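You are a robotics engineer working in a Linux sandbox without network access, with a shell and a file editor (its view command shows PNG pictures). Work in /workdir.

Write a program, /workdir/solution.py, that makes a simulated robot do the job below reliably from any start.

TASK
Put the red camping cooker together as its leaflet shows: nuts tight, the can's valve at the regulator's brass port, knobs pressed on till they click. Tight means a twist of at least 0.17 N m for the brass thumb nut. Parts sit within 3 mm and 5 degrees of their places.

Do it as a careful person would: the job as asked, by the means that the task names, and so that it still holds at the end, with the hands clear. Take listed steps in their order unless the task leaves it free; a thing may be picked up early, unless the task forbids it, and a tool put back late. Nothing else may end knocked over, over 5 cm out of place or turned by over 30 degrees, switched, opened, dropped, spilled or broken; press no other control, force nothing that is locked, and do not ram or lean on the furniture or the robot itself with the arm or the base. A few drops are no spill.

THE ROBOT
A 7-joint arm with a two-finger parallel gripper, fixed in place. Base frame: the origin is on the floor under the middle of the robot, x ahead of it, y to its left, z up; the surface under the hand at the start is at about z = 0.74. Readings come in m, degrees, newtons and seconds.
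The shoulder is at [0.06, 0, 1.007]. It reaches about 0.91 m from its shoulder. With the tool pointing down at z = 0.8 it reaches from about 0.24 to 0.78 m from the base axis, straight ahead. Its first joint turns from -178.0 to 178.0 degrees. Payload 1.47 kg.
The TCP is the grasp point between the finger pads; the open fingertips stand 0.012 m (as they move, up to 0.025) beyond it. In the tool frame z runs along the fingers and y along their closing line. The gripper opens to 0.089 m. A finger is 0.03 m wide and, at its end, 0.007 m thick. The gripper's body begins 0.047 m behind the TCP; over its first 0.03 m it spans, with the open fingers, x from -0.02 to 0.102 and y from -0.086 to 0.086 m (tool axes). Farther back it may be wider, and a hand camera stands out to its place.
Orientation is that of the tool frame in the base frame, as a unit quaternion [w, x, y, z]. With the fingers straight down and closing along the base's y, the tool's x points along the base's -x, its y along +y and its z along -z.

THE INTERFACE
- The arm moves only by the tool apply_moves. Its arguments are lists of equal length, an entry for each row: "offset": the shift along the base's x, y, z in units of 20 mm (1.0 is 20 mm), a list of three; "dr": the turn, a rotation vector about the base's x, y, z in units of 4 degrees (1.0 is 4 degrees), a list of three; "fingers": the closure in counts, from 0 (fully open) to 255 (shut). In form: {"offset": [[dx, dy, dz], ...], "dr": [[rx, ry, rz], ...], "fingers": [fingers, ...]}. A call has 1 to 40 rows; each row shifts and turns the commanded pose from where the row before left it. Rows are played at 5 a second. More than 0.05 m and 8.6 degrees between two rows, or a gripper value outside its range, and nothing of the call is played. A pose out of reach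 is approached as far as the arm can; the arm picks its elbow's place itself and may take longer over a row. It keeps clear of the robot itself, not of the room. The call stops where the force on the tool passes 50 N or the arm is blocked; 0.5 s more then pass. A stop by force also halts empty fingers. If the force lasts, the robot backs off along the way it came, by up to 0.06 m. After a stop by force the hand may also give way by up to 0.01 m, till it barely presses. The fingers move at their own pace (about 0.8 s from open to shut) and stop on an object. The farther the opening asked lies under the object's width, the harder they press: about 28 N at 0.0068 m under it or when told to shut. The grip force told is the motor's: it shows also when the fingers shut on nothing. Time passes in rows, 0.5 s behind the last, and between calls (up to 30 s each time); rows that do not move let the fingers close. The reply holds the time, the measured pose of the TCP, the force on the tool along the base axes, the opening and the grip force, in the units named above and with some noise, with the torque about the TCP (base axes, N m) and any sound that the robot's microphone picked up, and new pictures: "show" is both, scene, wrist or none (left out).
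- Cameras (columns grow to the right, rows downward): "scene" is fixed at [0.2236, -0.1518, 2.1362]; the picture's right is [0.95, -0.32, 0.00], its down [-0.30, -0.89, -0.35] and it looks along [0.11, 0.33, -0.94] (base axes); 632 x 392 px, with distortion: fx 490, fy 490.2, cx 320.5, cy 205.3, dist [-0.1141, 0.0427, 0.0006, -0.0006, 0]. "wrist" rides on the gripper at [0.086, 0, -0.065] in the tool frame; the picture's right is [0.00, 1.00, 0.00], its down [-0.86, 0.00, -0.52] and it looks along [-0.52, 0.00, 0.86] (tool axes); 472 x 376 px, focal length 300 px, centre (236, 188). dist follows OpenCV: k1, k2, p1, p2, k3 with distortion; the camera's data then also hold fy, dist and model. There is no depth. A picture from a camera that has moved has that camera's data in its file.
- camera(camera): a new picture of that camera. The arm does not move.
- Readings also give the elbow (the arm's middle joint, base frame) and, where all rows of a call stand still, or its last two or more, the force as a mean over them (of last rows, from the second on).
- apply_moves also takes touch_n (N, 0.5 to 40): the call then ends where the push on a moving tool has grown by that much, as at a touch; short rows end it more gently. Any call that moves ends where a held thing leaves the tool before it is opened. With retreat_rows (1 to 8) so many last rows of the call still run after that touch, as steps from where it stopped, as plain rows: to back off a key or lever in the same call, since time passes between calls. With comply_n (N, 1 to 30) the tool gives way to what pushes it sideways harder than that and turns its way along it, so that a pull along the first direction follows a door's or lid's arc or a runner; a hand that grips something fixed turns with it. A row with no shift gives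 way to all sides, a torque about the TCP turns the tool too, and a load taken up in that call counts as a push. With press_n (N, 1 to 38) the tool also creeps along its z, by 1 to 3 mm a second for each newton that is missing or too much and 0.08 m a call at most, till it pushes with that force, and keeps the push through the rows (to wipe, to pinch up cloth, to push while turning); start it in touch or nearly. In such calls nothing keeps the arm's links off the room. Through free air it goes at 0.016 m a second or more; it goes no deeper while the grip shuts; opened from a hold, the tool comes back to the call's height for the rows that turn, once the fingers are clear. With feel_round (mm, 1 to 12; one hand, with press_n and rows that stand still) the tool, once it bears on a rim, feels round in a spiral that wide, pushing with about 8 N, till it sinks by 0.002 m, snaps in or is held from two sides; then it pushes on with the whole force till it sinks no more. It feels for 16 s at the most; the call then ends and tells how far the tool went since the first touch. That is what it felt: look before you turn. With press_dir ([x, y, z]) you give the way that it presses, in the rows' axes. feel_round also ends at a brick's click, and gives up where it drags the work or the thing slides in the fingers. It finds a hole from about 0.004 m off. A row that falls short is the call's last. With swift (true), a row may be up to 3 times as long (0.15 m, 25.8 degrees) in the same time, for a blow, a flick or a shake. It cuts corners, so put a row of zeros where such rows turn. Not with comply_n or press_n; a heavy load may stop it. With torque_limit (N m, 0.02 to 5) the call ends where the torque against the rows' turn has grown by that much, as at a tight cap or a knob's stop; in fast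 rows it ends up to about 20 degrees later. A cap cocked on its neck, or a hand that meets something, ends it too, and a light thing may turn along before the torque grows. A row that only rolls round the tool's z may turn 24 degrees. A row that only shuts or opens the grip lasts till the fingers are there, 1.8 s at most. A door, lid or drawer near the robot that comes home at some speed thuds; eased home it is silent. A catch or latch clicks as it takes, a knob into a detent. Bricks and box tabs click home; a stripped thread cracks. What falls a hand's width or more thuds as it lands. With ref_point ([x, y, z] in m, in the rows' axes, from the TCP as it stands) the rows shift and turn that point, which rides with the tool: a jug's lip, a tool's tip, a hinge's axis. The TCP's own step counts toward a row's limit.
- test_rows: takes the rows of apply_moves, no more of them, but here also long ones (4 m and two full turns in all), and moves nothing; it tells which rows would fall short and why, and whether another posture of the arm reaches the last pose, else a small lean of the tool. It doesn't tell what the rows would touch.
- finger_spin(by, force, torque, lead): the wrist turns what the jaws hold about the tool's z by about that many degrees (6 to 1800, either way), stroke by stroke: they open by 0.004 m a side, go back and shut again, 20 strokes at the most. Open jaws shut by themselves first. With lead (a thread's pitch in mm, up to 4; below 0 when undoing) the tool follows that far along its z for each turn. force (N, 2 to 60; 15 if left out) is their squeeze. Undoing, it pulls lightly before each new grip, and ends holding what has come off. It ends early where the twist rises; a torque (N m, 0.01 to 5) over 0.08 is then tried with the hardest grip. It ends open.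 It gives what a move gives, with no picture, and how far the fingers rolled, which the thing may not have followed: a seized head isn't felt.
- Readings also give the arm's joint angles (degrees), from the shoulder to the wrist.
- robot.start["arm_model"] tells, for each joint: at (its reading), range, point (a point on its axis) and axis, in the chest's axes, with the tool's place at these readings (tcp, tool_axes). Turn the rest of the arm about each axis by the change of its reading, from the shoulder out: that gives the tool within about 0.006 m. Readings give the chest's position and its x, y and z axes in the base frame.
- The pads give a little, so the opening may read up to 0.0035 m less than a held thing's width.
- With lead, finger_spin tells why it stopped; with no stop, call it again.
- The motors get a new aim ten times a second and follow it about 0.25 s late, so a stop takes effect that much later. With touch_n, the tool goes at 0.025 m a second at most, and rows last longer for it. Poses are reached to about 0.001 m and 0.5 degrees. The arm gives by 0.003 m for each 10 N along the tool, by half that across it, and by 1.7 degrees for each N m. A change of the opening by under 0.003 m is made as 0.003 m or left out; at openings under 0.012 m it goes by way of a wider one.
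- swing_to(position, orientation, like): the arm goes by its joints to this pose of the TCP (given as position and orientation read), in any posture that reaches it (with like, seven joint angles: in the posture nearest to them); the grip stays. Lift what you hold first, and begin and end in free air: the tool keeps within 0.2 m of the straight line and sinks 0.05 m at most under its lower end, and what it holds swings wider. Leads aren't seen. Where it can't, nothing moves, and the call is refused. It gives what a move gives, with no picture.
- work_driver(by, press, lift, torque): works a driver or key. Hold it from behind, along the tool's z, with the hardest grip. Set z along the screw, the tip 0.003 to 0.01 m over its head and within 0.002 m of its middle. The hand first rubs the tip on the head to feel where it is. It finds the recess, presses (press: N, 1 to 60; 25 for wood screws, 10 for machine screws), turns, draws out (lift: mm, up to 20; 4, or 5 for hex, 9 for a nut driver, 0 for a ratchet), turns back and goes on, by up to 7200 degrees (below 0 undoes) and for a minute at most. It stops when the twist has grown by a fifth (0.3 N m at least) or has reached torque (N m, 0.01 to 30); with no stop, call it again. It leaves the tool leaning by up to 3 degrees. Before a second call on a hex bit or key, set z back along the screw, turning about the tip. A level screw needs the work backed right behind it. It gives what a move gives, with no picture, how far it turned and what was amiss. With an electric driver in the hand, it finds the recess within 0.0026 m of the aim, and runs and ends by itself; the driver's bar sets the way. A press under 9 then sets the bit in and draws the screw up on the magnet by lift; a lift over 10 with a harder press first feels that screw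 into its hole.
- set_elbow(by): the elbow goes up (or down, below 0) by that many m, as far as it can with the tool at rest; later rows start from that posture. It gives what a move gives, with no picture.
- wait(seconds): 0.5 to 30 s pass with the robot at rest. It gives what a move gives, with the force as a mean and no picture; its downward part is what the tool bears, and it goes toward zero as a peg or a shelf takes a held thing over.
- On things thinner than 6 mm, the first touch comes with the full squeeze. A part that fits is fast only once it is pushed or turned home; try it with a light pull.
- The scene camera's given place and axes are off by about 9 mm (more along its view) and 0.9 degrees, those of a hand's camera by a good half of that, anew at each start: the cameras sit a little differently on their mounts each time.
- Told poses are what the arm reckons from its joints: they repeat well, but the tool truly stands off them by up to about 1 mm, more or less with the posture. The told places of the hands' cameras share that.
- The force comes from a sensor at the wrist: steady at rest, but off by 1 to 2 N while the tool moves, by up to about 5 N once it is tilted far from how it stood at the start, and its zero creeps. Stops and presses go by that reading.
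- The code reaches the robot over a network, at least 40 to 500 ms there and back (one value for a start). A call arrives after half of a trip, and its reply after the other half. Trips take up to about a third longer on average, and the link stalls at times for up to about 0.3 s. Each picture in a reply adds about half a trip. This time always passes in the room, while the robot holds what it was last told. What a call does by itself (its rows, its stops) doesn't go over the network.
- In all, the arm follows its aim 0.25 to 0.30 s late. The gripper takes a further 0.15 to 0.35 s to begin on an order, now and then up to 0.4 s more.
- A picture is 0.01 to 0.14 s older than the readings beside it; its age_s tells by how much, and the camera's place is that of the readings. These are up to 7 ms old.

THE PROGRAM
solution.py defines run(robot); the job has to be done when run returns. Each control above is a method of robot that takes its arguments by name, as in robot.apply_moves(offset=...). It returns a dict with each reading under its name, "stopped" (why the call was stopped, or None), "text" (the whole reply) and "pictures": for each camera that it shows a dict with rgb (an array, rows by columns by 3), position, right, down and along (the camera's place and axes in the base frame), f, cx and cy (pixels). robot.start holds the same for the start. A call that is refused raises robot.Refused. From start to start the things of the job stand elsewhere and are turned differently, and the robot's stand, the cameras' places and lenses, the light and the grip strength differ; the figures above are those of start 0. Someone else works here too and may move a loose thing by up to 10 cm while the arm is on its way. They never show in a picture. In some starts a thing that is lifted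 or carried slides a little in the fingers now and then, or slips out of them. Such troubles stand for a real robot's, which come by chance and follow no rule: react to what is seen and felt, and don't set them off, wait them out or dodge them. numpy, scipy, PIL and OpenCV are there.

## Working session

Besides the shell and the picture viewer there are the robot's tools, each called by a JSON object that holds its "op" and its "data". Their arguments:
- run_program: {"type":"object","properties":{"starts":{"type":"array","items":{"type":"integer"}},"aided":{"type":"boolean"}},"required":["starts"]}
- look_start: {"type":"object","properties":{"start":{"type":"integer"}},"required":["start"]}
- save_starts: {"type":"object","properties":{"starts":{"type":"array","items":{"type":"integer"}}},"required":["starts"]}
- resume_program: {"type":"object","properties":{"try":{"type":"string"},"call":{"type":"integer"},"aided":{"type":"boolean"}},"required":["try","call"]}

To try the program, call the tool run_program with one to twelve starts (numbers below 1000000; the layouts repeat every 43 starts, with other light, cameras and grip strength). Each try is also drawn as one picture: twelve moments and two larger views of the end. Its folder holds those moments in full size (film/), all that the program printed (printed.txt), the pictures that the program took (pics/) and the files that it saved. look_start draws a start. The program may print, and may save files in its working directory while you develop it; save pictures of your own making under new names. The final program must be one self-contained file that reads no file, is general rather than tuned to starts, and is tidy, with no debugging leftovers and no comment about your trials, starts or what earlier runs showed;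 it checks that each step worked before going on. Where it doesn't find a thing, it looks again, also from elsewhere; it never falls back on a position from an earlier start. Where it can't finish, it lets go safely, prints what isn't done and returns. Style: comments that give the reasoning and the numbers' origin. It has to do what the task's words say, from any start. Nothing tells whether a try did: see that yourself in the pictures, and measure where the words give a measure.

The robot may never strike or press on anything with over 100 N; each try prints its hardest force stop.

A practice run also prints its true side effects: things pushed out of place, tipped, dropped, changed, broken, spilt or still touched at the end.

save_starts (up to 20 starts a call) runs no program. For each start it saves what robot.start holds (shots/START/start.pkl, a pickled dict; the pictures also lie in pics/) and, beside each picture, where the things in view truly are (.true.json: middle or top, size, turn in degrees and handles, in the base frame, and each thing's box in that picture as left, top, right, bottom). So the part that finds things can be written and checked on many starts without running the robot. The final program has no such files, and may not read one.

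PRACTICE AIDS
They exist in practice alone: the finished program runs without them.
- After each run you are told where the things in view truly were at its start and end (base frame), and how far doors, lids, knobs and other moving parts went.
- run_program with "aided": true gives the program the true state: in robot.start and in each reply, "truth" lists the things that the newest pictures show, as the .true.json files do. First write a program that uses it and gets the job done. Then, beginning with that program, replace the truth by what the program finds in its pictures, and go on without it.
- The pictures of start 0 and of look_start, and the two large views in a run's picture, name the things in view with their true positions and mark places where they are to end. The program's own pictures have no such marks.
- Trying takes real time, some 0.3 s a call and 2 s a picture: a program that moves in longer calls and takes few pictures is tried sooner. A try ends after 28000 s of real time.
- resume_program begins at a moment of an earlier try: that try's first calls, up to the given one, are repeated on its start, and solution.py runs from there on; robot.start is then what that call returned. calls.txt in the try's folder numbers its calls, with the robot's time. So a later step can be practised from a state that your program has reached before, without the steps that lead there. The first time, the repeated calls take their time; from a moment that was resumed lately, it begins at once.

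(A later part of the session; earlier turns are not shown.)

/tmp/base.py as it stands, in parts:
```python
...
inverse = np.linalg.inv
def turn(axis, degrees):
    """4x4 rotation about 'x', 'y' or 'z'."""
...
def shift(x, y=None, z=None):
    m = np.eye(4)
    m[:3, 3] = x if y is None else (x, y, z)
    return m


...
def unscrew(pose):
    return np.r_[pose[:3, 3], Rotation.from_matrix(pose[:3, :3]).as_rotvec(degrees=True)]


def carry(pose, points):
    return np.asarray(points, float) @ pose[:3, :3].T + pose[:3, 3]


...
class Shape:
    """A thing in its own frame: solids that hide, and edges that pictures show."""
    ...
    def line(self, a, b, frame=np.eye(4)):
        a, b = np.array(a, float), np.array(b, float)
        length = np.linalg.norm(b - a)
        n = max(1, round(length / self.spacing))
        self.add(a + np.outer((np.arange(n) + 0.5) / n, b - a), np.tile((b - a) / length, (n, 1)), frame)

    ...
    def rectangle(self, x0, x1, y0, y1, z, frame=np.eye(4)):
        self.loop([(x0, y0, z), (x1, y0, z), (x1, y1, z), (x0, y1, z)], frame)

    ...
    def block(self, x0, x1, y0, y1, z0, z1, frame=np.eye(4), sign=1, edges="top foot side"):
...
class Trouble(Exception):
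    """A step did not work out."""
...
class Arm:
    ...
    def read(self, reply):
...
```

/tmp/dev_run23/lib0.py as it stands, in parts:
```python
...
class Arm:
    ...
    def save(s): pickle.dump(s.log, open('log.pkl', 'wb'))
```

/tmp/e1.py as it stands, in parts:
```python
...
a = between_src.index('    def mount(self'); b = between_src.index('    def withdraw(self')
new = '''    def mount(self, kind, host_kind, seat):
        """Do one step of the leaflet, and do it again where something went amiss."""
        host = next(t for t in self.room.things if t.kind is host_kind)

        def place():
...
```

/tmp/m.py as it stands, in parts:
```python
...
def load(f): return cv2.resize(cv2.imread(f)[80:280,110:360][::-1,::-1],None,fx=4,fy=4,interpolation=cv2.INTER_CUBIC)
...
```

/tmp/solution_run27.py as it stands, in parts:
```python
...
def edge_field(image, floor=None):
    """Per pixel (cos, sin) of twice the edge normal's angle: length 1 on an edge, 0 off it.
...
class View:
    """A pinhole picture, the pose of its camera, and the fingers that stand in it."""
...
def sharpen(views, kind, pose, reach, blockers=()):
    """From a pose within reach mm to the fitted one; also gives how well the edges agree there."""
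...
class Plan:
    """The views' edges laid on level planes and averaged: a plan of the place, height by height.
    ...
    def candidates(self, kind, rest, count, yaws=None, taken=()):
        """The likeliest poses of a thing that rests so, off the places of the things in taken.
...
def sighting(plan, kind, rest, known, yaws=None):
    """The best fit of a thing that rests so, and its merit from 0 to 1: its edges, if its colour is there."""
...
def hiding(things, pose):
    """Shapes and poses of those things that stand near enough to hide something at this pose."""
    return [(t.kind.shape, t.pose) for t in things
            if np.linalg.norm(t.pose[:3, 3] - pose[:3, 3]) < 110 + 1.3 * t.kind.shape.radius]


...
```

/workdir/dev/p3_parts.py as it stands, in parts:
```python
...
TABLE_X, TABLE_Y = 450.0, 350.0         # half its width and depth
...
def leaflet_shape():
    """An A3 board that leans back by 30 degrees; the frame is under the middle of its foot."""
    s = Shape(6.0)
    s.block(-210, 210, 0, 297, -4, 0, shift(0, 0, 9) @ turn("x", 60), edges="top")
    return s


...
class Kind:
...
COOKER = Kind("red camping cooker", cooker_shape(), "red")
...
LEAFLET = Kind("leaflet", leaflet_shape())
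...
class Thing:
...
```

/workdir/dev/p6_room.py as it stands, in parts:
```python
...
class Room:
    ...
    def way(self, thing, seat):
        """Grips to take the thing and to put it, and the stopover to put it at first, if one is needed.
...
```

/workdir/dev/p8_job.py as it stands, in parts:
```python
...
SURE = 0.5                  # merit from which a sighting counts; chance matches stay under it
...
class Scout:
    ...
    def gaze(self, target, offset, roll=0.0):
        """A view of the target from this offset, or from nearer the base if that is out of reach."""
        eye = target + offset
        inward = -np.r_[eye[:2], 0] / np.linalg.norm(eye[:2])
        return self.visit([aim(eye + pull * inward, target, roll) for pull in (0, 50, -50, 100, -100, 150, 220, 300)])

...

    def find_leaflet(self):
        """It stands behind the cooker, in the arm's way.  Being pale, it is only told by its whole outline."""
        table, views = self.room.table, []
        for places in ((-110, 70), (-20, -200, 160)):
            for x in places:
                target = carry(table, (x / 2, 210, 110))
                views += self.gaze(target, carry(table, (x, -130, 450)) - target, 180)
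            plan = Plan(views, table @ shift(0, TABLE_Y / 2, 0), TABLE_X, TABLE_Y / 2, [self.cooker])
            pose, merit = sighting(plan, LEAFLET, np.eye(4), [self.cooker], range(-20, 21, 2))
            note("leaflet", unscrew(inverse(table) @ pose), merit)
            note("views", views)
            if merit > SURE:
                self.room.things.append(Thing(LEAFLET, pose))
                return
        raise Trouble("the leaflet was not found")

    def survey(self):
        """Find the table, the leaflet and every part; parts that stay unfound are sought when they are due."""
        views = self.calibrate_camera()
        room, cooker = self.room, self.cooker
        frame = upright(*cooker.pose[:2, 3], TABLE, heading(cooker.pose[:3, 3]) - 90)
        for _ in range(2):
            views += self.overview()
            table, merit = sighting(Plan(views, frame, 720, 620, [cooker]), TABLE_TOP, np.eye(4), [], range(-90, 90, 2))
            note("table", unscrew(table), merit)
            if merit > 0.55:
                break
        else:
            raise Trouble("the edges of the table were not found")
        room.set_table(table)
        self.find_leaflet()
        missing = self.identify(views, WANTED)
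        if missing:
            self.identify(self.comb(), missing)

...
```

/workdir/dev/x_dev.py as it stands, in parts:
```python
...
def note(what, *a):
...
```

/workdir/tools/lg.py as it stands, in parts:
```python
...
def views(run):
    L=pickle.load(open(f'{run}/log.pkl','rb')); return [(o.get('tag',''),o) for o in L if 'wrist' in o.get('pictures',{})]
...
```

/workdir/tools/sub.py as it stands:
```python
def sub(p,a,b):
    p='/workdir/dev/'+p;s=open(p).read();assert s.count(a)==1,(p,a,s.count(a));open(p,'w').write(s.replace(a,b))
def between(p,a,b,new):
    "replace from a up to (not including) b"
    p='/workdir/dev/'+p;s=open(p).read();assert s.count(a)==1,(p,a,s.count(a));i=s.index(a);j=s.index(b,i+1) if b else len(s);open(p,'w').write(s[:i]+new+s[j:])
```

```bash
cd /workdir && cat dev/p9_work.py; cat dev/x_dev.py; cat dev/x_a6.py; cat /tmp/a.py
```

```text
# ---------------------------------------------------------------- the work

TOUCH = 6.0                 # N; well over the force reading's error in motion, too little to shift a grip
TRIES = 6                   # for each step


class Fitter(Scout):
    """Takes the parts and fits them."""

    def __init__(self, robot):
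        super().__init__(robot)
        self.pick, self.origin = None, None     # the latest Grip, and where its thing stood

    def holding(self):
        """Whether the opening is still the held thing's width; the pads give by up to 3.5 mm."""
        return -min(4, 0.6 * self.pick.width) < self.arm.gap - self.pick.width < 3

    def follow(self, view):
        """See how the held thing has moved in the fingers.  A pan arm, seen edge-on, does not show it."""
        thing, kind = self.held, self.held.kind
        thing.pose = view.tool @ self.grip
        if not self.holding():
            raise Trouble(f"the {kind.name} is no longer in the fingers")
        note("arm in hand", self, view)
        if kind is PAN_ARM:
            return
        # Any part may slide down.  Big ones also swing about the pads, and big round ones twist between them.
        pads = view.tool @ shift(0, 0, tip_depth(self.pick.width) - 6)
        swing, twist = 8 * (kind.shape.radius > 40), 8 * (kind in (GUARD, DRIP_PLATE))
        poses = [raised(pads @ turn("z", a) @ turn("y", b) @ inverse(pads) @ thing.pose, rise)
                 for a in span(twist, 1) for b in span(swing, 2) for rise in span(14, 1)]
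        spread = np.array([0.7, 0.4, 0.7, 2 * (kind is GUARD), swing / 8, twist / 4])
        pose, found = fit([view], kind.shape, best_of([view], kind.shape, poses), spread, (), pads, (5, 4, 3, 2, 1.5, 1.5))
        note("held", thing, pose, found, [view], ())
        self.grip = inverse(view.tool) @ pose

    def take(self, thing, pick, least):
        """Look, go down round the thing, look again, close and lift; least is the share of edges to be found."""
        arm, kind, views = self.arm, thing.kind, []
        self.pick = pick
        arm.fingers(wide(pick.width))
        if kind is PAN_ARM:
            # From the grip it is seen edge-on, which leaves its place along its length open.
            across = heading(thing.pose[:3, 1])
            views = self.close_up(carry(thing.pose, kind.middle), (across, across + 180))
        self.travel(raised(thing.pose @ pick.hand, HOVER), pick.swivel)
        thing.lost = True
        views.append(arm.look())
        if self.refit(thing, views, 6, level(2, 2, 0.5)) < least:
            raise Trouble(f"the {kind.name} is not where it was")
        for height in (HOVER - 12, 6, 0):
            goal = thing.pose @ pick.hand
            if arm.move(raised(goal, height), step=5 if height else 1.5, still=1, touch_n=TOUCH):
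                note("met", arm.tool[2, 3] - goal[2, 3])
                if arm.tool[2, 3] > goal[2, 3] + 2:
                    raise Trouble(f"the fingers met something on the way down to the {kind.name}")
                arm.move(raised(arm.tool, 0.7))     # they have only touched the table
        views.append(arm.look())
        if self.in_sight(thing, views[-1]) and self.refit(thing, views[-1:], 0, level(0.3, 0.3)) < 0.3:
            raise Trouble(f"the {kind.name} has moved away")
        self.refit(thing, views, 0, level(1, 1, 0.7))
        arm.fingers(max(0, pick.width - 9))         # 7 mm under the width gives the full 28 N
        if not self.holding():
            raise Trouble(f"the fingers did not close on the {kind.name}")
        # The jaws centre the thing and square its faces; only the plate's round collar keeps its turn.
        off = unscrew(inverse(arm.tool) @ thing.pose @ pick.hand) * (kind is not GUARD, 0, 1, 0, 1, kind is DRIP_PLATE)
        self.held, self.grip, self.origin = thing, screw(off) @ inverse(pick.hand), thing.pose
        thing.lost = False
        note("grip", self)
        # No part weighs near 12 N, so a greater pull means that it is caught.
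        if arm.move(raised(arm.tool, HOVER), step=5, touch_n=12):
            note("lift", arm.reply["stopped"])
            self.let_go()
            thing.lost = True
            raise Trouble(f"the {kind.name} did not come up")

    def bring(self, place, put, on_cooker):
        """Bring the held thing just over place(), which moves as the cooker is refitted; gives the tool's goal."""
        arm, kind = self.arm, self.held.kind
        same = min(kind.alike, key=lambda s: np.abs(s @ inverse(self.grip) - put.hand)[:3, :3].sum())

        def goal():
            return place() @ same @ inverse(self.grip)

        self.travel(raised(goal(), kind.entry + 28), put.swivel)
        for height in (10, 3):
            view = arm.look()
            self.follow(view)
            if on_cooker:
                self.refit_cooker([view])
            if arm.move(raised(goal(), kind.entry + height), step=5, still=1, touch_n=TOUCH):
                note("early", arm.tool[2, 3] - goal()[2, 3], arm.reply["stopped"])
                break
        return goal()

    def proud(self, goal):
        """How far the held thing is still over its place."""
        if not self.holding():
            raise Trouble(f"the {self.held.kind.name} is no longer in the fingers")
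        return self.arm.tool[2, 3] - goal[2, 3]

    def lower(self, goal):
        """Go down till the held thing touches."""
        self.arm.move(raised(goal, -3), step=1.2, touch_n=TOUCH)
        note("lowered", self.arm.tool[:3, 3] - goal[:3, 3], self.arm.force, (self.arm.reply["stopped"] or "")[:60])
        return self.proud(goal)

    def push(self, goal, **feeling):
        """Push the held thing down lightly."""
        self.arm.move(still=4, press_n=10, press_dir=[0, 0, -1], **feeling)
        note("felt" if feeling else "pushed", self.arm.tool[:3, 3] - goal[:3, 3], self.arm.force, self.arm.reply["stopped"])
        return self.proud(goal)

    def let_go(self):
        thing, arm = self.held, self.arm
        thing.pose, self.held = arm.tool @ self.grip, None
        arm.fingers(max(arm.gap, loose(self.pick.width)))
        if lean_of(arm.tool) > 25:                  # slanted fingers may stand under an overhang
            arm.move(arm.tool @ shift(0, 0, -12), step=4)
        arm.move(raised(arm.tool, HOVER), step=8, still=1)

    def set_down(self, spot, put):
        thing = self.held
        self.lower(self.bring(lambda: spot, put, False))
        self.let_go()
        thing.pose = spot

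    def fetch(self, kind, seat, least):
        """Get a part of this kind into the hand, held as its seat needs it; gives the Grip to put it with."""
        for _ in range(6):
            thing = self.seek(kind)
            pick, put, spot = self.room.way(thing, seat)
            note("way", kind.name, round(lean_of(thing.pose @ pick.hand)), round(lean_of(put.hand)), pick.cost, put.cost, spot is not None)
            thing.tried += [pick.hand, put.hand]
            self.take(thing, pick, least)
            if spot is None:
                return put
            self.set_down(spot, put)
        raise Trouble(f"the {kind.name} cannot be held as its place needs it")

    def screw_down(self):
        """Turn the nut down its stud, some 7 turns of 1 mm, till the twist is well over the 0.17 N m asked for.

        With one turn to a call the strokes keep to the middle of the wrist's range.  More would
        drive the wrist to its limit, and the elbow ever farther aside.
        """
        arm = self.arm
        for _ in range(14):
            stopped = arm.read(self.robot.finger_spin(by=360, force=15, torque=0.25, lead=1.0))
            note("spin", arm.tool[2, 3], stopped, arm.reply.get("heard"), arm.reply.get("fingers rolled"), arm.joints[[2, 6]])
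            if stopped and "torque" in stopped:
                return True
            if abs(arm.joints[2]) > 45:
                arm.read(self.robot.set_elbow(by=0.2))
        return False

    def press_home(self, knob):
        """Press on the knob with the shut fingertips, harder and harder, till it clicks.

        Pushed by its sides it would slide through the pads.  Push fits take up to 35 N.  Of
        leaning fingers the low corner goes on its middle, or they would cock it on its stem.
        """
        arm = self.arm
        top = carry(knob.pose, (0, 0, knob.kind.shape.points[:, 2].max()))
        arm.fingers(0)
        corner = np.clip(-160 * arm.tool[2, 0], -14, 14)
        goal = shift(top - carry(arm.tool, (corner, 0, tip_depth(0)))) @ arm.tool
        arm.move(raised(goal, 8), step=8, still=1, touch_n=TOUCH)
        arm.move(goal, step=1.2, touch_n=TOUCH)
        note("on knob", arm.tool[:3, 3] - goal[:3, 3], arm.force, (arm.reply["stopped"] or "")[:20])
        for force in (*range(8, 39, 3), 38, 38):
            if not arm.clicked:
                # The arm bends outward as it presses, by some 0.5 mm for each newton that it then drags sideways.
                arm.move(shift(0.4 * arm.force * (1, 1, 0)) @ arm.tool, still=5, press_n=force, press_dir=[0, 0, -1])
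                note("press", force, arm.tool[:3, 3] - goal[:3, 3], arm.force, arm.reply["stopped"], arm.reply.get("heard"))
        arm.move(raised(goal, 25), step=8)
        arm.fingers(loose(self.pick.width))

    def fit_in(self, place, put):
        """Put the held part in its place, let go only once it is down, and make it fast if it is to be."""
        arm, thing, kind = self.arm, self.held, self.held.kind
        arm.clicked = False
        for _ in range(3):
            goal = self.bring(place, put, True)
            # A snug part only needs a push; feeling round with it would drag the cooker along.
            if any(way(goal) < kind.proud for way in (self.lower, self.push, partial(self.push, feel_round=3))):
                break
            arm.move(raised(goal, kind.entry + 20), step=8)
        else:
            raise Trouble(f"the {kind.name} does not go into its place")
        # A nut that has been turned or a knob that has clicked would lift the cooker if it were taken again.
        thing.mounted = kind is NUT
        tight = kind is not NUT or self.screw_down()
        self.let_go()
        thing.pose = place()
        if not tight:
            raise Trouble(f"a {kind.name} does not get tight")
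        if kind in KNOBS:
            if not arm.clicked:
                self.press_home(thing)
            if not arm.clicked:
                raise Trouble(f"the {kind.name} does not click")
            thing.mounted = True

    def check(self, thing, place):
        """See the part at its place, from two sides, and from more while there is doubt.

        The limits leave a margin to the task's 3 mm and 5 degrees for the error of the fit.
        """
        kind, views = thing.kind, [self.arm.look()]
        side = heading(views[0].pose[:3, 3] - thing.pose[:3, 3])
        for sides in ((90, -90), (-90, 180), (45, 135, -45, -135)):
            views += self.close_up(carry(place(), kind.middle), [side + s for s in sides])
            thing.pose = place()
            self.refit_cooker(views, thing)
            thing.pose = place()
            found = self.refit(thing, views, 3, np.full(6, 1.5))
            off = shift(-kind.middle) @ inverse(place()) @ thing.pose @ shift(kind.middle)
            note("sits", kind.name, unscrew(off), found)
            if found > 0.48 and np.linalg.norm(off[:3, 3]) < 2.4 and lean_of(off) < 4:
                thing.mounted = True
                return
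        thing.lost = found <= 0.48
        raise Trouble(f"the {kind.name} does not sit right")

    def free_hand(self):
        """After a mishap: lift the hand clear, and put what it still holds back where it came from."""
        arm, thing = self.arm, self.held
        arm.move(still=3)                           # empty fingers take a moment to close
        if thing and not self.holding():
            thing.pose, thing.lost, self.held = arm.tool @ self.grip, True, None
            note("DROPPED", self, thing)
        if not self.held:
            arm.fingers(loose(arm.gap))
        if arm.tool[2, 3] < TABLE + 170:
            arm.move(raised(arm.tool, HOVER), step=8, still=1)
        if self.held:
            self.set_down(self.origin, self.pick)

    def mount(self, kind, host_kind, seat):
        """Do one step of the leaflet, and do it again where something went amiss."""
        host, thing = next(t for t in self.room.things if t.kind is host_kind), None

        def place():
            return host.pose @ seat

        for attempt in range(TRIES):
            try:
                if attempt:
                    self.free_hand()
                if self.cooker.lost:
                    self.refind_cooker()
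                put = self.fetch(kind, place(), max(0.38, 0.52 - 0.07 * attempt))
                thing = self.held
                self.fit_in(place, put)
                self.check(thing, place)
                return
            except Trouble as trouble:
                note("TROUBLE", trouble)
                if isinstance(trouble, Stuck) or (thing and thing.mounted) or attempt == TRIES - 1:
                    raise

    def withdraw(self):
        """Leave the hand empty and clear.  What cannot be put back is lowered onto whatever is under it."""
        arm = self.arm
        try:
            self.free_hand()
        except Trouble:
            if self.held:
                arm.move(raised(arm.tool, TABLE - arm.tool[2, 3]), step=5, touch_n=TOUCH)
                self.let_go()
        self.travel(arm.forward(folded(arm.joints[0], arm.joints[6])[None])[0][0])


def run(robot):
    fitter, done = Fitter(robot), 0
    note("job", fitter)
    try:
        fitter.survey()
        for step in STEPS:
            fitter.mount(*step)
            done += 1
        print("The cooker is put together.")
    except Trouble as trouble:
        print(f"Stopped because {trouble}. Not done:", ", ".join(kind.name for kind, _, _ in STEPS[done:]))
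    try:
        fitter.withdraw()
    except Trouble as trouble:
        print(f"The hand could not be drawn back: {trouble}")
    note("end")


# ---- development only
import pickle, time
np.set_printoptions(precision=1, suppress=True, linewidth=200)
LOG, JOB, TRUTH = [], [], [[]]
def say(*a):
    with open('notes.txt', 'a') as f: print(*a, file=f)
KINDS = {k.name: k for k in (COOKER, BURNER, DRIP_PLATE, NUT, FLAME_RING, BURNER_TOP, GUARD, PAN_ARM, REGULATOR, CAN, COVER, ORANGE, BLUE, BLACK, LEAFLET, RACK, CAN_REST)}
MID = {COOKER: (0, 0, 44.5), BURNER: (0, 0, 27.1), DRIP_PLATE: (0, 0, 8.5), NUT: (0, 0, 11), FLAME_RING: (0, 0, 9.6), BURNER_TOP: (0, 0, 8.5), GUARD: (0, 0, 14), PAN_ARM: (-15.5, 0, 22),
       REGULATOR: (0, 2, 27), CAN: (0, 0, CAN_R), COVER: (0, 0, 13), ORANGE: (0, 0, 8.5), BLUE: (0, 0, 12), BLACK: (0, 0, 10)}
def vs_truth(kind, pose):
    c = [t for t in TRUTH[0] if t['name'] == kind.name]
    if not c or kind not in MID: return ''
    m = carry(pose, MID[kind]); t = min(c, key=lambda t: np.linalg.norm(1000 * np.array(t['centre']) - m))
    return f"T{1000 * np.array(t['centre']) - m} tilt{t.get('tilt')}/{lean_of(pose):.0f}" + ('' if kind.alike is ROUND else f" yaw{wrap(t['yaw'] - heading(pose[:3, 0]), 180):.0f}")
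def note(what, *a):
    if what == "job":
        JOB.append(a[0]); robot = a[0].robot; cam = robot.camera
        def camera(**k):
            r = cam(**k); TRUTH[0] = r.get('truth') or []; return r
        try: robot.camera = camera
        except Exception as e: say('no spy', e)
        return
    if what == "heard" and not a[0]: return
    if what == "views":
        pickle.dump(dict(views=[(v.image.clip(0, 255).astype('u1'), v.pose, v.tool, v.gap, v.f) for v in a[0]], table=JOB[0].room.table, cooker=JOB[0].cooker.pose, truth=TRUTH[0]), open('views.pkl', 'wb')); return
    if what == "arm in hand":
        f, v = a
        if f.held.kind is not PAN_ARM: return
        what, a = "held", (f.held, v.tool @ f.grip, 0, [v], ())
    if what == "grip":
        f = a[0]; v = f.arm.look(); what, a = "held", (f.held, v.tool @ f.grip, 0, [v], ())
    if what == "DROPPED":
        f, th = a; v = f.arm.look(); LOG.append(dict(what='drop', name=th.kind.name, before=th.pose, pose=th.pose, found=0, rgb=v.image.clip(0, 255).astype('u1'), cam=v.pose, tool=v.tool, gap=v.gap, truth=TRUTH[0], things=[]))
        a = (th.kind.name, th.pose[:3, 3], vs_truth(th.kind, th.pose)); save_log()
    t = f"t={JOB[0].arm.reply['t']:.0f}" if JOB else ''
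    if what == "end": say(t, 'cpu', time.process_time()); save_log()
    elif what == "found": say(f"  found {a[0].name} {a[1][:3, 3]} m={a[2]:.2f}", vs_truth(a[0], a[1]))
    elif what in ("refit", "held"):
        thing, pose, found, views, blockers = a[:5]
        d = np.r_[pose[:3, 3] - thing.pose[:3, 3], unscrew(pose @ inverse(thing.pose))[3:]]
        say(f"  [{len(LOG)}] {t} {what} {thing.kind.name} d={d} f={found:.2f} gap={JOB[0].arm.gap:.1f}", vs_truth(thing.kind, pose), *(f'{x:.2f}' if np.isscalar(x) else x for x in a[5:]))
        v = views[-1]
        LOG.append(dict(what=what, name=thing.kind.name, before=thing.pose.copy(), pose=pose.copy(), found=found, rgb=v.image.clip(0, 255).astype('u1'), cam=v.pose, tool=v.tool, gap=v.gap, truth=TRUTH[0],
                        things=[(t.kind.name, t.pose.copy()) for t in JOB[0].room.things if t is not thing]))
    else:
        say(" ", t, what, *(f'{x:.2f}' if isinstance(x, float) else x for x in a))
def save_log():
    pickle.dump(LOG, open("log.pkl", "wb"))
def run(robot):
    f = Fitter(robot); note("job", f)
    f.identify = lambda *a, **k: []
    f.survey()
exec(open('/workdir/tools/lay.py').read())
from PIL import Image
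def lv(s,run=32):
    D=pickle.load(open(f'/workdir/runs/{run:03d}_start{s}/views.pkl','rb'));V=[]
    for im,pose,tool,gap,f in D['views']:
        v=View(dict(rgb=im,f=f,cx=236.,cy=188.),pose,tool,gap);v.image=im.astype('f');v.field,v.floor=edge_field(v.image);V.append(v)
    return D,V
out=[]
for s,P in ((72,upright(-108,114.3,0,-2.7)),(64,upright(-10,141,0,0))):
    D,V=lv(s);B=D['table']@P@shift(0,0,9)@turn('x',60)
    X,Y=np.meshgrid(np.arange(-240,240,.75),np.arange(320,-20,-.75));uv=V[0].project(carry(B,np.stack([X,Y,0*X],-1)))
    im=sample(V[0].image,uv);im=(im*200/np.percentile(im,90)).clip(0,255).astype('u1')
    for x in range(-200,201,50): cv2.line(im,(int((x+240)/.75),0),(int((x+240)/.75),12),(0,0,255),1)
    for y in range(0,301,50): cv2.line(im,(0,int((320-y)/.75)),(12,int((320-y)/.75)),(0,0,255),1)
    out.append(im)
Image.fromarray(np.hstack(out)).save('/workdir/v/a.png')
```

```bash
cd /workdir && cat tools/sub.py && python - <<'E'
exec(open('tools/sub.py').read())
sub('p3_parts.py','''    """An A3 board that leans back by 30 degrees; the frame is under the middle of its foot."""
    s = Shape(6.0)
    s.block(-210, 210, 0, 297, -4, 0, shift(0, 0, 9) @ turn("x", 60), edges="top")
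    return s''','''    """An A3 board that leans back by 30 degrees, ruled into panels; the frame is under the middle of its foot."""
    s, board = Shape(6.0), shift(0, 0, 9) @ turn("x", 60)
    s.block(-210, 210, 0, 297, -4, 0, board, edges="top")
    s.rectangle(-200, 200, 7, 266, 0, board)
    s.rectangle(-200, 200, 93, 180, 0, board)
    return s''')
E
cat > /tmp/b.py <<'E'
exec(open('/workdir/tools/lay.py').read())
from PIL import Image
def lv(s,run=32):
    D=pickle.load(open(f'/workdir/runs/{run:03d}_start{s}/views.pkl','rb'));V=[]
    for im,pose,tool,gap,f in D['views']:
        v=View(dict(rgb=im,f=f,cx=236.,cy=188.),pose,tool,gap);v.image=im.astype('f');v.field,v.floor=edge_field(v.image);V.append(v)
    return D,V
import os
for s in (11,27,64,66,71,72):
    p=f'/workdir/runs/032_start{s}/views.pkl'
    print(s,os.path.exists(p))
    if os.path.exists(p):
        D,V=lv(s);print(len(V))
out=[]
for s in (72,64):
    D,V=lv(s)
    out.append(np.hstack([v.image.astype('u1') for v in V]+[np.zeros((376,472,3),'u1')]*(3-len(V)))[:, :472*3])
Image.fromarray(np.vstack(out)).save('/workdir/v/a.png')
E
python /tmp/b.py
```

```text
def sub(p,a,b):
    p='/workdir/dev/'+p;s=open(p).read();assert s.count(a)==1,(p,a,s.count(a));open(p,'w').write(s.replace(a,b))
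def between(p,a,b,new):
    "replace from a up to (not including) b"
    p='/workdir/dev/'+p;s=open(p).read();assert s.count(a)==1,(p,a,s.count(a));i=s.index(a);j=s.index(b,i+1) if b else len(s);open(p,'w').write(s[:i]+new+s[j:])
11 False
27 False
64 True
2
66 False
71 False
72 True
1
```

View /workdir/v/a.png

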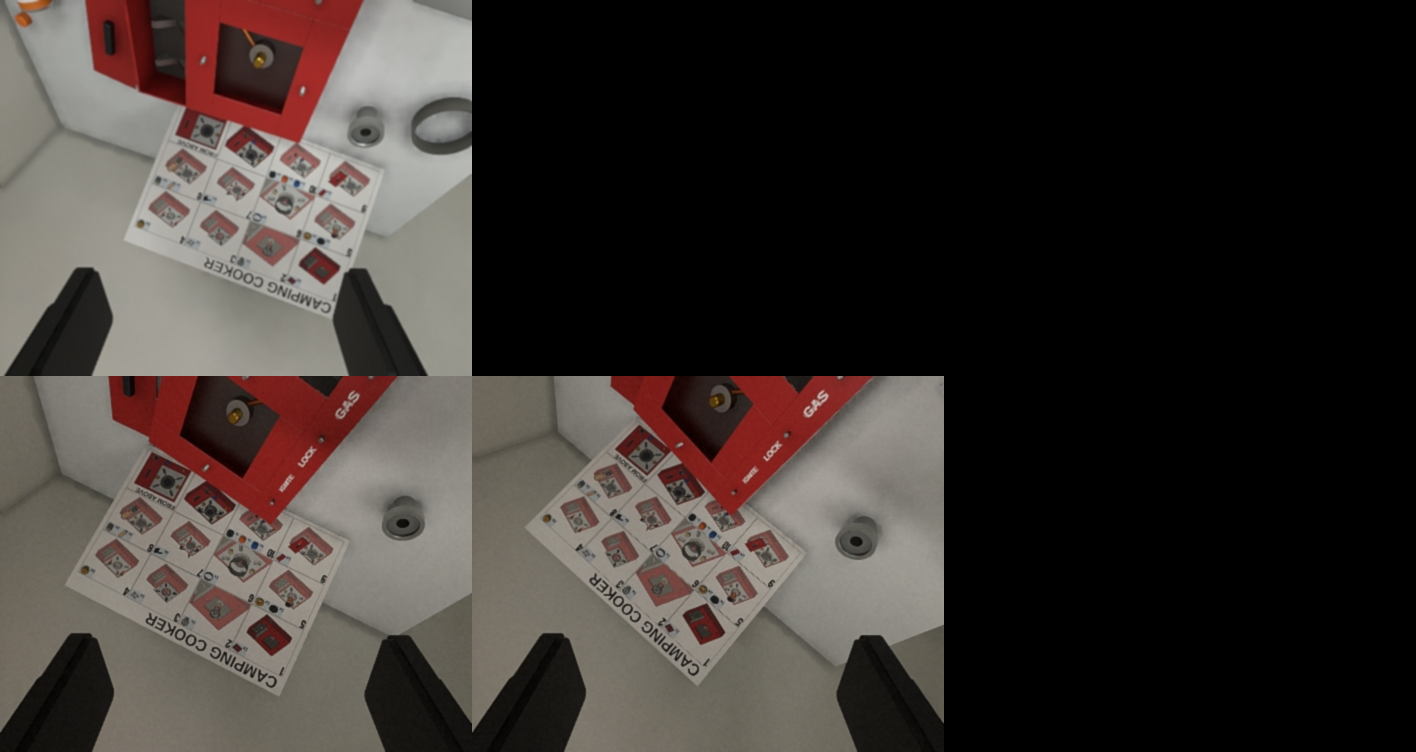

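```bash
cd /workdir && cat > /tmp/b.py <<'E'
exec(open('/workdir/tools/lay.py').read())
from PIL import Image
def lv(s,run=32):
    D=pickle.load(open(f'/workdir/runs/{run:03d}_start{s}/views.pkl','rb'));V=[]
    for im,pose,tool,gap,f in D['views']:
        v=View(dict(rgb=im,f=f,cx=236.,cy=188.),pose,tool,gap);v.image=im.astype('f');v.field,v.floor=edge_field(v.image);V.append(v)
    return D,V
import sys
def mk(vert):
    s, board = Shape(6.0), shift(0, 0, 9) @ turn("x", 60)
    s.block(-210, 210, 0, 297, -4, 0, board, edges="top")
    if vert>=1:
        for y in (7,93,180,266): s.line((-200,y,0),(200,y,0),board)
    if vert>=2:
        for x in (-200,-100,0,100,200): s.line((x,7,0),(x,266,0),board)
    return Kind('leaflet',s)
for s in (72,64):
    D,V=lv(s); table=D['table']; ck=Thing(COOKER,D['cooker'])
    plan = Plan(V, table @ shift(0, TABLE_Y / 2, 0), TABLE_X, TABLE_Y / 2, [ck])
    for vert in (0,1,2):
        K=mk(vert)
        poses,cell=plan.candidates(K,np.eye(4),5,range(-20,21,2),[ck])
        print(s,vert,[(unscrew(inverse(table)@p)[[0,1,5]].round(0).tolist(),round(m,2)) for p,m in (sharpen(V,K,p,1.5*cell,hiding([ck],p)) for p in poses)])
E
python /tmp/b.py
```

```text
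72 0 [([-108.0, 114.0, -3.0], 0.85), ([-220.0, 119.0, -3.0], 0.52), ([-156.0, 116.0, -3.0], 0.44), ([-1.0, 107.0, -3.0], 0.44), ([-316.0, 123.0, -2.0], 0.45)]
72 1 [([-109.0, 116.0, -3.0], 0.72), ([-215.0, 121.0, -3.0], 0.47), ([-247.0, 123.0, -5.0], 0.34), ([-1.0, 110.0, -3.0], 0.43), ([-316.0, 127.0, -3.0], 0.35)]
72 2 [([-106.0, 115.0, -3.0], 0.67), ([-210.0, 121.0, -3.0], 0.46), ([-241.0, 122.0, -5.0], 0.21), ([-6.0, 109.0, -3.0], 0.42), ([-310.0, 126.0, -3.0], 0.31)]
64 0 [([11.0, 135.0, -1.0], 0.41), ([-123.0, 137.0, -1.0], 0.46), ([98.0, 133.0, -1.0], 0.44), ([-151.0, 138.0, -1.0], 0.31), ([-9.0, 276.0, -1.0], 0.19)]
64 1 [([-9.0, 139.0, -0.0], 0.69), ([-117.0, 139.0, -0.0], 0.42), ([35.0, 138.0, -0.0], 0.43), ([124.0, 137.0, -0.0], 0.31), ([-150.0, 139.0, -0.0], 0.31)]
64 2 [([-8.0, 138.0, -0.0], 0.64), ([-111.0, 139.0, -0.0], 0.42), ([63.0, 137.0, -0.0], 0.27), ([163.0, 137.0, -1.0], 0.19), ([-197.0, 139.0, -0.0], 0.19)]
```

```bash
cd /workdir && python - <<'E'
exec(open('tools/sub.py').read())
sub('p3_parts.py','''    s.rectangle(-200, 200, 7, 266, 0, board)
    s.rectangle(-200, 200, 93, 180, 0, board)
''','''    for y in (7, 93, 180, 266):
        s.line((-200, y, 0), (200, y, 0), board)
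''')
sub('p3_parts.py','ruled into panels;','ruled into three rows;')
between('p8_job.py','    def find_leaflet(self):','    def survey(self):','''    def find_leaflet(self):
        """It stands behind the cooker, in the arm's way.  Being pale, it is only told by its whole outline."""
        table, views = self.room.table, []
        for places in (((-110, 90), (70, -90)), ((-200, -90), (-20, 90), (160, 90))):
            for x, roll in places:
                target = carry(table, (x / 2, 210, 110))
                views += self.gaze(target, carry(table, (x, -130, 450)) - target, roll)
            if views:
                plan = Plan(views, table @ shift(0, TABLE_Y / 2, 0), TABLE_X, TABLE_Y / 2, [self.cooker])
                pose, merit = sighting(plan, LEAFLET, np.eye(4), [self.cooker], range(-20, 21, 2))
                note("leaflet", unscrew(inverse(table) @ pose), merit, len(views))
                note("views", views)
                if merit > SURE:
                    self.room.things.append(Thing(LEAFLET, pose))
                    return
        raise Trouble("the leaflet was not found")

''')
E
./build.sh dev/x_a6.py
```

```text
(no output)
```

{"op": "run_program", "data": {"starts": [11,27,66,71,64,72,2,3], "aided": true}}

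```text
start 11: the program ran to its end; ended at 71 s after 55 calls; force stops 0; side effects: none; picture: runs/033_start11/film.png
truly, at the start (base frame, m): red camping cooker middle [0.46, 0.365, 0.784], turned -45.0 degrees; burner body middle [0.316, 0.496, 0.767], turned 143.0 degrees; brass flame ring middle [0.252, 0.298, 0.749], turned -132.0 degrees; black burner top middle [0.31, 0.231, 0.748], turned -21.0 degrees; steel drip plate middle [0.159, 0.439, 0.748], turned -52.0 degrees; wind guard ring middle [0.281, 0.617, 0.754], turned -98.0 degrees; black pan arm middle [0.451, 0.04, 0.774], turned -43.0 degrees; black pan arm middle [0.48, 0.07, 0.774], turned -43.0 degrees; black pan arm middle [0.508, 0.101, 0.774], turned -43.0 degrees; black pan arm middle [0.537, 0.132, 0.774], turned -43.0 degrees; gas regulator middle [0.522, -0.007, 0.767], turned -91.0 degrees; slim butane can middle [0.768, 0.122, 0.771], turned -33.0 degrees; red bay cover middle [0.688, 0.284, 0.753], turned -48.0 degrees; brass thumb nut middle [0.399, 0.211, 0.751], turned 26.0 degrees; brass thumb nut middle [0.412, 0.142, 0.751], turned 128.0 degrees; black gas knob middle [0.626, 0.131, 0.75], turned -10.0 degrees
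truly, at the end (base frame, m): red camping cooker middle [0.46, 0.365, 0.784], turned -45.0 degrees; burner body middle [0.316, 0.496, 0.767], turned 143.0 degrees; brass flame ring middle [0.252, 0.298, 0.749], turned -132.0 degrees; steel drip plate middle [0.159, 0.439, 0.748], turned -52.0 degrees; wind guard ring middle [0.281, 0.617, 0.754], turned -98.0 degrees; black pan arm middle [0.451, 0.04, 0.774], turned -43.0 degrees; black pan arm middle [0.48, 0.07, 0.774], turned -43.0 degrees; black pan arm middle [0.508, 0.101, 0.774], turned -43.0 degrees; black pan arm middle [0.537, 0.132, 0.774], turned -43.0 degrees; gas regulator middle [0.522, -0.007, 0.767], turned -91.0 degrees; slim butane can middle [0.768, 0.122, 0.771], turned -33.0 degrees; red bay cover middle [0.688, 0.284, 0.753], turned -48.0 degrees; brass thumb nut middle [0.412, 0.142, 0.751], turned 128.0 degrees; black gas knob middle [0.626, 0.131, 0.75], turned -10.0 degrees; orange spark button middle [0.621, -0.075, 0.748], turned 159.0 degrees; blue lock knob middle [0.687, 0.01, 0.752], turned -179.0 degrees

start 27: the program ran to its end; ended at 68 s after 51 calls; force stops 0; side effects: none; picture: runs/033_start27/film.png
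truly, at the start (base frame, m): red camping cooker middle [0.542, -0.072, 0.784], turned -90.0 degrees; burner body middle [0.588, 0.156, 0.767], turned -52.0 degrees; brass flame ring middle [0.35, 0.073, 0.749], turned 87.0 degrees; black burner top middle [0.356, -0.018, 0.748], turned 25.0 degrees; steel drip plate middle [0.391, 0.239, 0.748], turned -91.0 degrees; wind guard ring middle [0.644, 0.3, 0.754], turned -59.0 degrees; black pan arm middle [0.276, -0.288, 0.774], turned -89.0 degrees; black pan arm middle [0.318, -0.287, 0.774], turned -89.0 degrees; black pan arm middle [0.36, -0.286, 0.774], turned -89.0 degrees; black pan arm middle [0.402, -0.285, 0.774], turned -89.0 degrees; gas regulator middle [0.293, -0.431, 0.767], turned -1.0 degrees; slim butane can middle [0.561, -0.428, 0.771], turned -85.0 degrees; red bay cover middle [0.632, -0.313, 0.753], turned -87.0 degrees; brass thumb nut middle [0.393, -0.105, 0.751], turned 112.0 degrees; black gas knob middle [0.467, -0.265, 0.75], turned -23.0 degrees; orange spark button middle [0.552, -0.497, 0.748], turned 90.0 degrees
truly, at the end (base frame, m): red camping cooker middle [0.542, -0.072, 0.784], turned -90.0 degrees; burner body middle [0.588, 0.156, 0.767], turned -52.0 degrees; brass flame ring middle [0.35, 0.073, 0.749], turned 87.0 degrees; black burner top middle [0.356, -0.018, 0.748], turned 25.0 degrees; steel drip plate middle [0.391, 0.239, 0.748], turned -91.0 degrees; black pan arm middle [0.276, -0.288, 0.774], turned -89.0 degrees; black pan arm middle [0.318, -0.287, 0.774], turned -89.0 degrees; black pan arm middle [0.36, -0.286, 0.774], turned -89.0 degrees; black pan arm middle [0.402, -0.285, 0.774], turned -89.0 degrees; gas regulator middle [0.293, -0.431, 0.767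], turned -1.0 degrees; slim butane can middle [0.561, -0.428, 0.771], turned -85.0 degrees; red bay cover middle [0.632, -0.313, 0.753], turned -87.0 degrees; brass thumb nut middle [0.393, -0.105, 0.751], turned 112.0 degrees; brass thumb nut middle [0.293, -0.087, 0.751], turned 176.0 degrees; black gas knob middle [0.467, -0.265, 0.75], turned -23.0 degrees; orange spark button middle [0.552, -0.497, 0.748], turned 90.0 degrees

start 66: the program ran to its end; ended at 87 s after 52 calls; force stops 0; side effects: none; picture: runs/033_start66/film.png
truly, at the start (base frame, m): red camping cooker middle [0.544, -0.065, 0.784], turned -90.0 degrees; burner body middle [0.523, 0.145, 0.767], turned -157.0 degrees; brass flame ring middle [0.371, 0.052, 0.749], turned -125.0 degrees; black burner top middle [0.337, -0.047, 0.748], turned 121.0 degrees; steel drip plate middle [0.371, 0.256, 0.748], turned 91.0 degrees; wind guard ring middle [0.627, 0.275, 0.754], turned 114.0 degrees; black pan arm middle [0.313, -0.272, 0.774], turned -92.0 degrees; black pan arm middle [0.355, -0.274, 0.774], turned -92.0 degrees; black pan arm middle [0.397, -0.276, 0.774], turned -92.0 degrees; black pan arm middle [0.439, -0.277, 0.774], turned -92.0 degrees; gas regulator middle [0.32, -0.375, 0.767], turned 81.0 degrees; slim butane can middle [0.532, -0.463, 0.771], turned -81.0 degrees; red bay cover middle [0.614, -0.335, 0.753], turned -93.0 degrees; brass thumb nut middle [0.335, -0.151, 0.751], turned -63.0 degrees; brass thumb nut middle [0.389, -0.154, 0.751], turned -146.0 degrees; black gas knob middle [0.417, -0.382, 0.75], turned -109.0 degrees
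truly, at the end (base frame, m): red camping cooker middle [0.544, -0.065, 0.784], turned -90.0 degrees; burner body middle [0.523, 0.145, 0.767], turned -157.0 degrees; black burner top middle [0.337, -0.047, 0.748], turned 121.0 degrees; steel drip plate middle [0.371, 0.256, 0.748], turned 91.0 degrees; wind guard ring middle [0.627, 0.275, 0.754], turned 114.0 degrees; black pan arm middle [0.313, -0.272, 0.774], turned -92.0 degrees; black pan arm middle [0.355, -0.274, 0.774], turned -92.0 degrees; black pan arm middle [0.397, -0.276, 0.774], turned -92.0 degrees; black pan arm middle [0.439, -0.277, 0.774], turned -92.0 degrees; gas regulator middle [0.32, -0.375, 0.767], turned 81.0 degrees; slim butane can middle [0.532, -0.463, 0.771], turned -81.0 degrees; red bay cover middle [0.614, -0.335, 0.753], turned -93.0 degrees; brass thumb nut middle [0.335, -0.151, 0.751], turned -63.0 degrees; brass thumb nut middle [0.389, -0.154, 0.751], turned -146.0 degrees; black gas knob middle [0.417, -0.382, 0.75], turned -109.0 degrees; orange spark button middle [0.363, -0.49, 0.748], turned 137.0 degrees

start 71: the program ran to its end; ended at 94 s after 56 calls; force stops 0; side effects: none; picture: runs/033_start71/film.png
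truly, at the start (base frame, m): red camping cooker middle [0.475, 0.382, 0.784], turned 135.0 degrees; burner body middle [0.234, 0.673, 0.767], turned 131.0 degrees; brass flame ring middle [0.274, 0.338, 0.749], turned -139.0 degrees; black burner top middle [0.333, 0.274, 0.748], turned 102.0 degrees; steel drip plate middle [0.152, 0.462, 0.748], turned 81.0 degrees; wind guard ring middle [0.357, 0.573, 0.754], turned 133.0 degrees; black pan arm middle [0.463, 0.064, 0.774], turned -45.0 degrees; black pan arm middle [0.492, 0.093, 0.774], turned -45.0 degrees; black pan arm middle [0.522, 0.123, 0.774], turned -45.0 degrees; black pan arm middle [0.552, 0.153, 0.774], turned -45.0 degrees; gas regulator middle [0.532, -0.046, 0.767], turned 46.0 degrees; slim butane can middle [0.707, 0.127, 0.771], turned -39.0 degrees; red bay cover middle [0.651, 0.258, 0.753], turned -41.0 degrees; brass thumb nut middle [0.432, 0.188, 0.751], turned -10.0 degrees; brass thumb nut middle [0.307, 0.164, 0.751], turned -39.0 degrees; black gas knob middle [0.581, 0.067, 0.75], turned -163.0 degrees
truly, at the end (base frame, m): red camping cooker middle [0.475, 0.382, 0.784], turned 135.0 degrees; burner body middle [0.234, 0.673, 0.767], turned 131.0 degrees; black burner top middle [0.333, 0.274, 0.748], turned 102.0 degrees; steel drip plate middle [0.152, 0.462, 0.748], turned 81.0 degrees; black pan arm middle [0.463, 0.064, 0.774], turned -45.0 degrees; black pan arm middle [0.492, 0.093, 0.774], turned -45.0 degrees; black pan arm middle [0.522, 0.123, 0.774], turned -45.0 degrees; black pan arm middle [0.552, 0.153, 0.774], turned -45.0 degrees; gas regulator middle [0.532, -0.046, 0.767], turned 46.0 degrees; slim butane can middle [0.707, 0.127, 0.771], turned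 -39.0 degrees; red bay cover middle [0.651, 0.258, 0.753], turned -41.0 degrees; brass thumb nut middle [0.432, 0.188, 0.751], turned -10.0 degrees; brass thumb nut middle [0.307, 0.164, 0.751], turned -39.0 degrees; black gas knob middle [0.581, 0.067, 0.75], turned -163.0 degrees; orange spark button middle [0.684, 0.019, 0.748], turned -136.0 degrees; blue lock knob middle [0.629, 0.006, 0.752], turned -57.0 degrees

start 64: the program ran to its end; ended at 82 s after 57 calls; force stops 0; side effects: none; picture: runs/033_start64/film.png
truly, at the start (base frame, m): red camping cooker middle [0.413, 0.43, 0.784], turned -146.0 degrees; burner body middle [0.285, 0.668, 0.767], turned -21.0 degrees; brass flame ring middle [0.168, 0.359, 0.749], turned -41.0 degrees; black burner top middle [0.211, 0.273, 0.748], turned -13.0 degrees; steel drip plate middle [0.081, 0.52, 0.748], turned -55.0 degrees; wind guard ring middle [0.119, 0.723, 0.754], turned 128.0 degrees; black pan arm middle [0.392, 0.134, 0.774], turned -45.0 degrees; black pan arm middle [0.422, 0.164, 0.774], turned -45.0 degrees; black pan arm middle [0.451, 0.194, 0.774], turned -45.0 degrees; black pan arm middle [0.481, 0.223, 0.774], turned -45.0 degrees; gas regulator middle [0.459, 0.033, 0.767], turned 47.0 degrees; slim butane can middle [0.608, 0.174, 0.771], turned -40.0 degrees; red bay cover middle [0.612, 0.324, 0.753], turned -45.0 degrees; brass thumb nut middle [0.257, 0.21, 0.751], turned -22.0 degrees; brass thumb nut middle [0.296, 0.262, 0.751], turned 134.0 degrees; black gas knob middle [0.505, 0.092, 0.75], turned 44.0 degrees
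truly, at the end (base frame, m): red camping cooker middle [0.413, 0.43, 0.784], turned -146.0 degrees; burner body middle [0.285, 0.668, 0.767], turned -21.0 degrees; brass flame ring middle [0.168, 0.359, 0.749], turned -41.0 degrees; black burner top middle [0.211, 0.273, 0.748], turned -13.0 degrees; steel drip plate middle [0.081, 0.52, 0.748], turned -55.0 degrees; wind guard ring middle [0.119, 0.723, 0.754], turned 128.0 degrees; black pan arm middle [0.392, 0.134, 0.774], turned -45.0 degrees; black pan arm middle [0.422, 0.164, 0.774], turned -45.0 degrees; black pan arm middle [0.451, 0.194, 0.774], turned -45.0 degrees; black pan arm middle [0.481, 0.223, 0.774], turned -45.0 degrees; gas regulator middle [0.459, 0.033, 0.767], turned 47.0 degrees; slim butane can middle [0.608, 0.174, 0.771], turned -40.0 degrees; red bay cover middle [0.612, 0.324, 0.753], turned -45.0 degrees; brass thumb nut middle [0.257, 0.21, 0.751], turned -22.0 degrees; brass thumb nut middle [0.296, 0.262, 0.751], turned 134.0 degrees; black gas knob middle [0.505, 0.092, 0.75], turned 44.0 degrees

start 72: the program ran to its end; ended at 91 s after 56 calls; force stops 0; side effects: none; picture: runs/033_start72/film.png
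truly, at the start (base frame, m): red camping cooker middle [0.475, 0.423, 0.784], turned -45.0 degrees; burner body middle [0.361, 0.645, 0.767], turned -18.0 degrees; brass flame ring middle [0.225, 0.344, 0.749], turned -74.0 degrees; black burner top middle [0.326, 0.275, 0.748], turned -31.0 degrees; steel drip plate middle [0.138, 0.507, 0.748], turned -46.0 degrees; wind guard ring middle [0.262, 0.704, 0.754], turned 112.0 degrees; black pan arm middle [0.457, 0.103, 0.774], turned -40.0 degrees; black pan arm middle [0.484, 0.135, 0.774], turned -40.0 degrees; black pan arm middle [0.511, 0.167, 0.774], turned -40.0 degrees; black pan arm middle [0.538, 0.2, 0.774], turned -40.0 degrees; gas regulator middle [0.52, 0.04, 0.767], turned 9.0 degrees; slim butane can middle [0.709, 0.163, 0.771], turned -34.0 degrees; red bay cover middle [0.685, 0.32, 0.753], turned -54.0 degrees; brass thumb nut middle [0.419, 0.216, 0.751], turned -86.0 degrees; brass thumb nut middle [0.358, 0.183, 0.751], turned -19.0 degrees; black gas knob middle [0.617, 0.085, 0.75], turned 29.0 degrees
truly, at the end (base frame, m): red camping cooker middle [0.475, 0.423, 0.784], turned -45.0 degrees; burner body middle [0.361, 0.645, 0.767], turned -18.0 degrees; brass flame ring middle [0.225, 0.344, 0.749], turned -74.0 degrees; black burner top middle [0.326, 0.275, 0.748], turned -31.0 degrees; steel drip plate middle [0.138, 0.507, 0.748], turned -46.0 degrees; wind guard ring middle [0.262, 0.704, 0.754], turned 112.0 degrees; black pan arm middle [0.457, 0.103, 0.774], turned -40.0 degrees; black pan arm middle [0.484, 0.135, 0.774], turned -40.0 degrees; black pan arm middle [0.511, 0.167, 0.774], turned -40.0 degrees; black pan arm middle [0.538, 0.2, 0.774], turned -40.0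 degrees; gas regulator middle [0.52, 0.04, 0.767], turned 9.0 degrees; slim butane can middle [0.709, 0.163, 0.771], turned -34.0 degrees; red bay cover middle [0.685, 0.32, 0.753], turned -54.0 degrees; brass thumb nut middle [0.419, 0.216, 0.751], turned -86.0 degrees; black gas knob middle [0.617, 0.085, 0.75], turned 29.0 degrees; orange spark button middle [0.833, 0.207, 0.748], turned 26.0 degrees

start 2: the program ran to its end; ended at 71 s after 51 calls; force stops 0; side effects: none; picture: runs/033_start2/film.png
truly, at the start (base frame, m): red camping cooker middle [0.514, -0.08, 0.784], turned -92.0 degrees; burner body middle [0.499, 0.151, 0.767], turned -80.0 degrees; brass flame ring middle [0.62, 0.151, 0.749], turned -116.0 degrees; black burner top middle [0.296, 0.028, 0.748], turned -81.0 degrees; steel drip plate middle [0.35, 0.24, 0.748], turned -93.0 degrees; wind guard ring middle [0.575, 0.29, 0.754], turned 119.0 degrees; black pan arm middle [0.301, -0.308, 0.774], turned -90.0 degrees; black pan arm middle [0.343, -0.308, 0.774], turned -90.0 degrees; black pan arm middle [0.385, -0.307, 0.774], turned -90.0 degrees; black pan arm middle [0.427, -0.307, 0.774], turned -90.0 degrees; gas regulator middle [0.301, -0.396, 0.767], turned -111.0 degrees; slim butane can middle [0.563, -0.454, 0.771], turned -101.0 degrees; red bay cover middle [0.618, -0.3, 0.753], turned -96.0 degrees; brass thumb nut middle [0.322, -0.084, 0.751], turned 5.0 degrees; brass thumb nut middle [0.306, -0.135, 0.751], turned 73.0 degrees; black gas knob middle [0.417, -0.407, 0.75], turned -88.0 degrees
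truly, at the end (base frame, m): red camping cooker middle [0.514, -0.08, 0.784], turned -92.0 degrees; burner body middle [0.499, 0.151, 0.767], turned -80.0 degrees; brass flame ring middle [0.62, 0.151, 0.749], turned -116.0 degrees; black burner top middle [0.296, 0.028, 0.748], turned -81.0 degrees; steel drip plate middle [0.35, 0.24, 0.748], turned -93.0 degrees; wind guard ring middle [0.575, 0.29, 0.754], turned 119.0 degrees; black pan arm middle [0.301, -0.308, 0.774], turned -90.0 degrees; black pan arm middle [0.343, -0.308, 0.774], turned -90.0 degrees; black pan arm middle [0.385, -0.307, 0.774], turned -90.0 degrees; black pan arm middle [0.427, -0.307, 0.774], turned -90.0 degrees; gas regulator middle [0.301, -0.396, 0.767], turned -111.0 degrees; slim butane can middle [0.563, -0.454, 0.771], turned -101.0 degrees; red bay cover middle [0.618, -0.3, 0.753], turned -96.0 degrees; black gas knob middle [0.417, -0.407, 0.75], turned -88.0 degrees; orange spark button middle [0.365, -0.423, 0.748], turned -105.0 degrees; blue lock knob middle [0.384, -0.471, 0.752], turned -133.0 degrees

start 3: the program ran to its end; ended at 89 s after 53 calls; force stops 0; side effects: none; picture: runs/033_start3/film.png
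truly, at the start (base frame, m): red camping cooker middle [0.551, 0.024, 0.784], turned -91.0 degrees; burner body middle [0.657, 0.231, 0.767], turned -30.0 degrees; brass flame ring middle [0.334, 0.18, 0.749], turned -114.0 degrees; black burner top middle [0.351, 0.073, 0.748], turned -54.0 degrees; steel drip plate middle [0.394, 0.33, 0.748], turned 2.0 degrees; wind guard ring middle [0.658, 0.374, 0.754], turned 53.0 degrees; black pan arm middle [0.322, -0.182, 0.774], turned -90.0 degrees; black pan arm middle [0.364, -0.182, 0.774], turned -90.0 degrees; black pan arm middle [0.406, -0.182, 0.774], turned -90.0 degrees; black pan arm middle [0.448, -0.182, 0.774], turned -90.0 degrees; gas regulator middle [0.286, -0.302, 0.767], turned -53.0 degrees; slim butane can middle [0.55, -0.341, 0.771], turned -93.0 degrees; red bay cover middle [0.587, -0.205, 0.753], turned -92.0 degrees; brass thumb nut middle [0.362, -0.03, 0.751], turned -57.0 degrees; brass thumb nut middle [0.3, 0.0, 0.751], turned -112.0 degrees; black gas knob middle [0.415, -0.29, 0.75], turned 78.0 degrees
truly, at the end (base frame, m): red camping cooker middle [0.551, 0.024, 0.784], turned -91.0 degrees; burner body middle [0.657, 0.231, 0.767], turned -30.0 degrees; brass flame ring middle [0.334, 0.18, 0.749], turned -114.0 degrees; black burner top middle [0.351, 0.073, 0.748], turned -54.0 degrees; steel drip plate middle [0.394, 0.33, 0.748], turned 2.0 degrees; wind guard ring middle [0.658, 0.374, 0.754], turned 53.0 degrees; black pan arm middle [0.322, -0.182, 0.774], turned -90.0 degrees; black pan arm middle [0.364, -0.182, 0.774], turned -90.0 degrees; black pan arm middle [0.406, -0.182, 0.774], turned -90.0 degrees; black pan arm middle [0.448, -0.182, 0.774], turned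 -90.0 degrees; gas regulator middle [0.286, -0.302, 0.767], turned -53.0 degrees; slim butane can middle [0.55, -0.341, 0.771], turned -93.0 degrees; red bay cover middle [0.587, -0.205, 0.753], turned -92.0 degrees; brass thumb nut middle [0.362, -0.03, 0.751], turned -57.0 degrees; brass thumb nut middle [0.3, 0.0, 0.751], turned -112.0 degrees; black gas knob middle [0.415, -0.29, 0.75], turned 78.0 degrees
```

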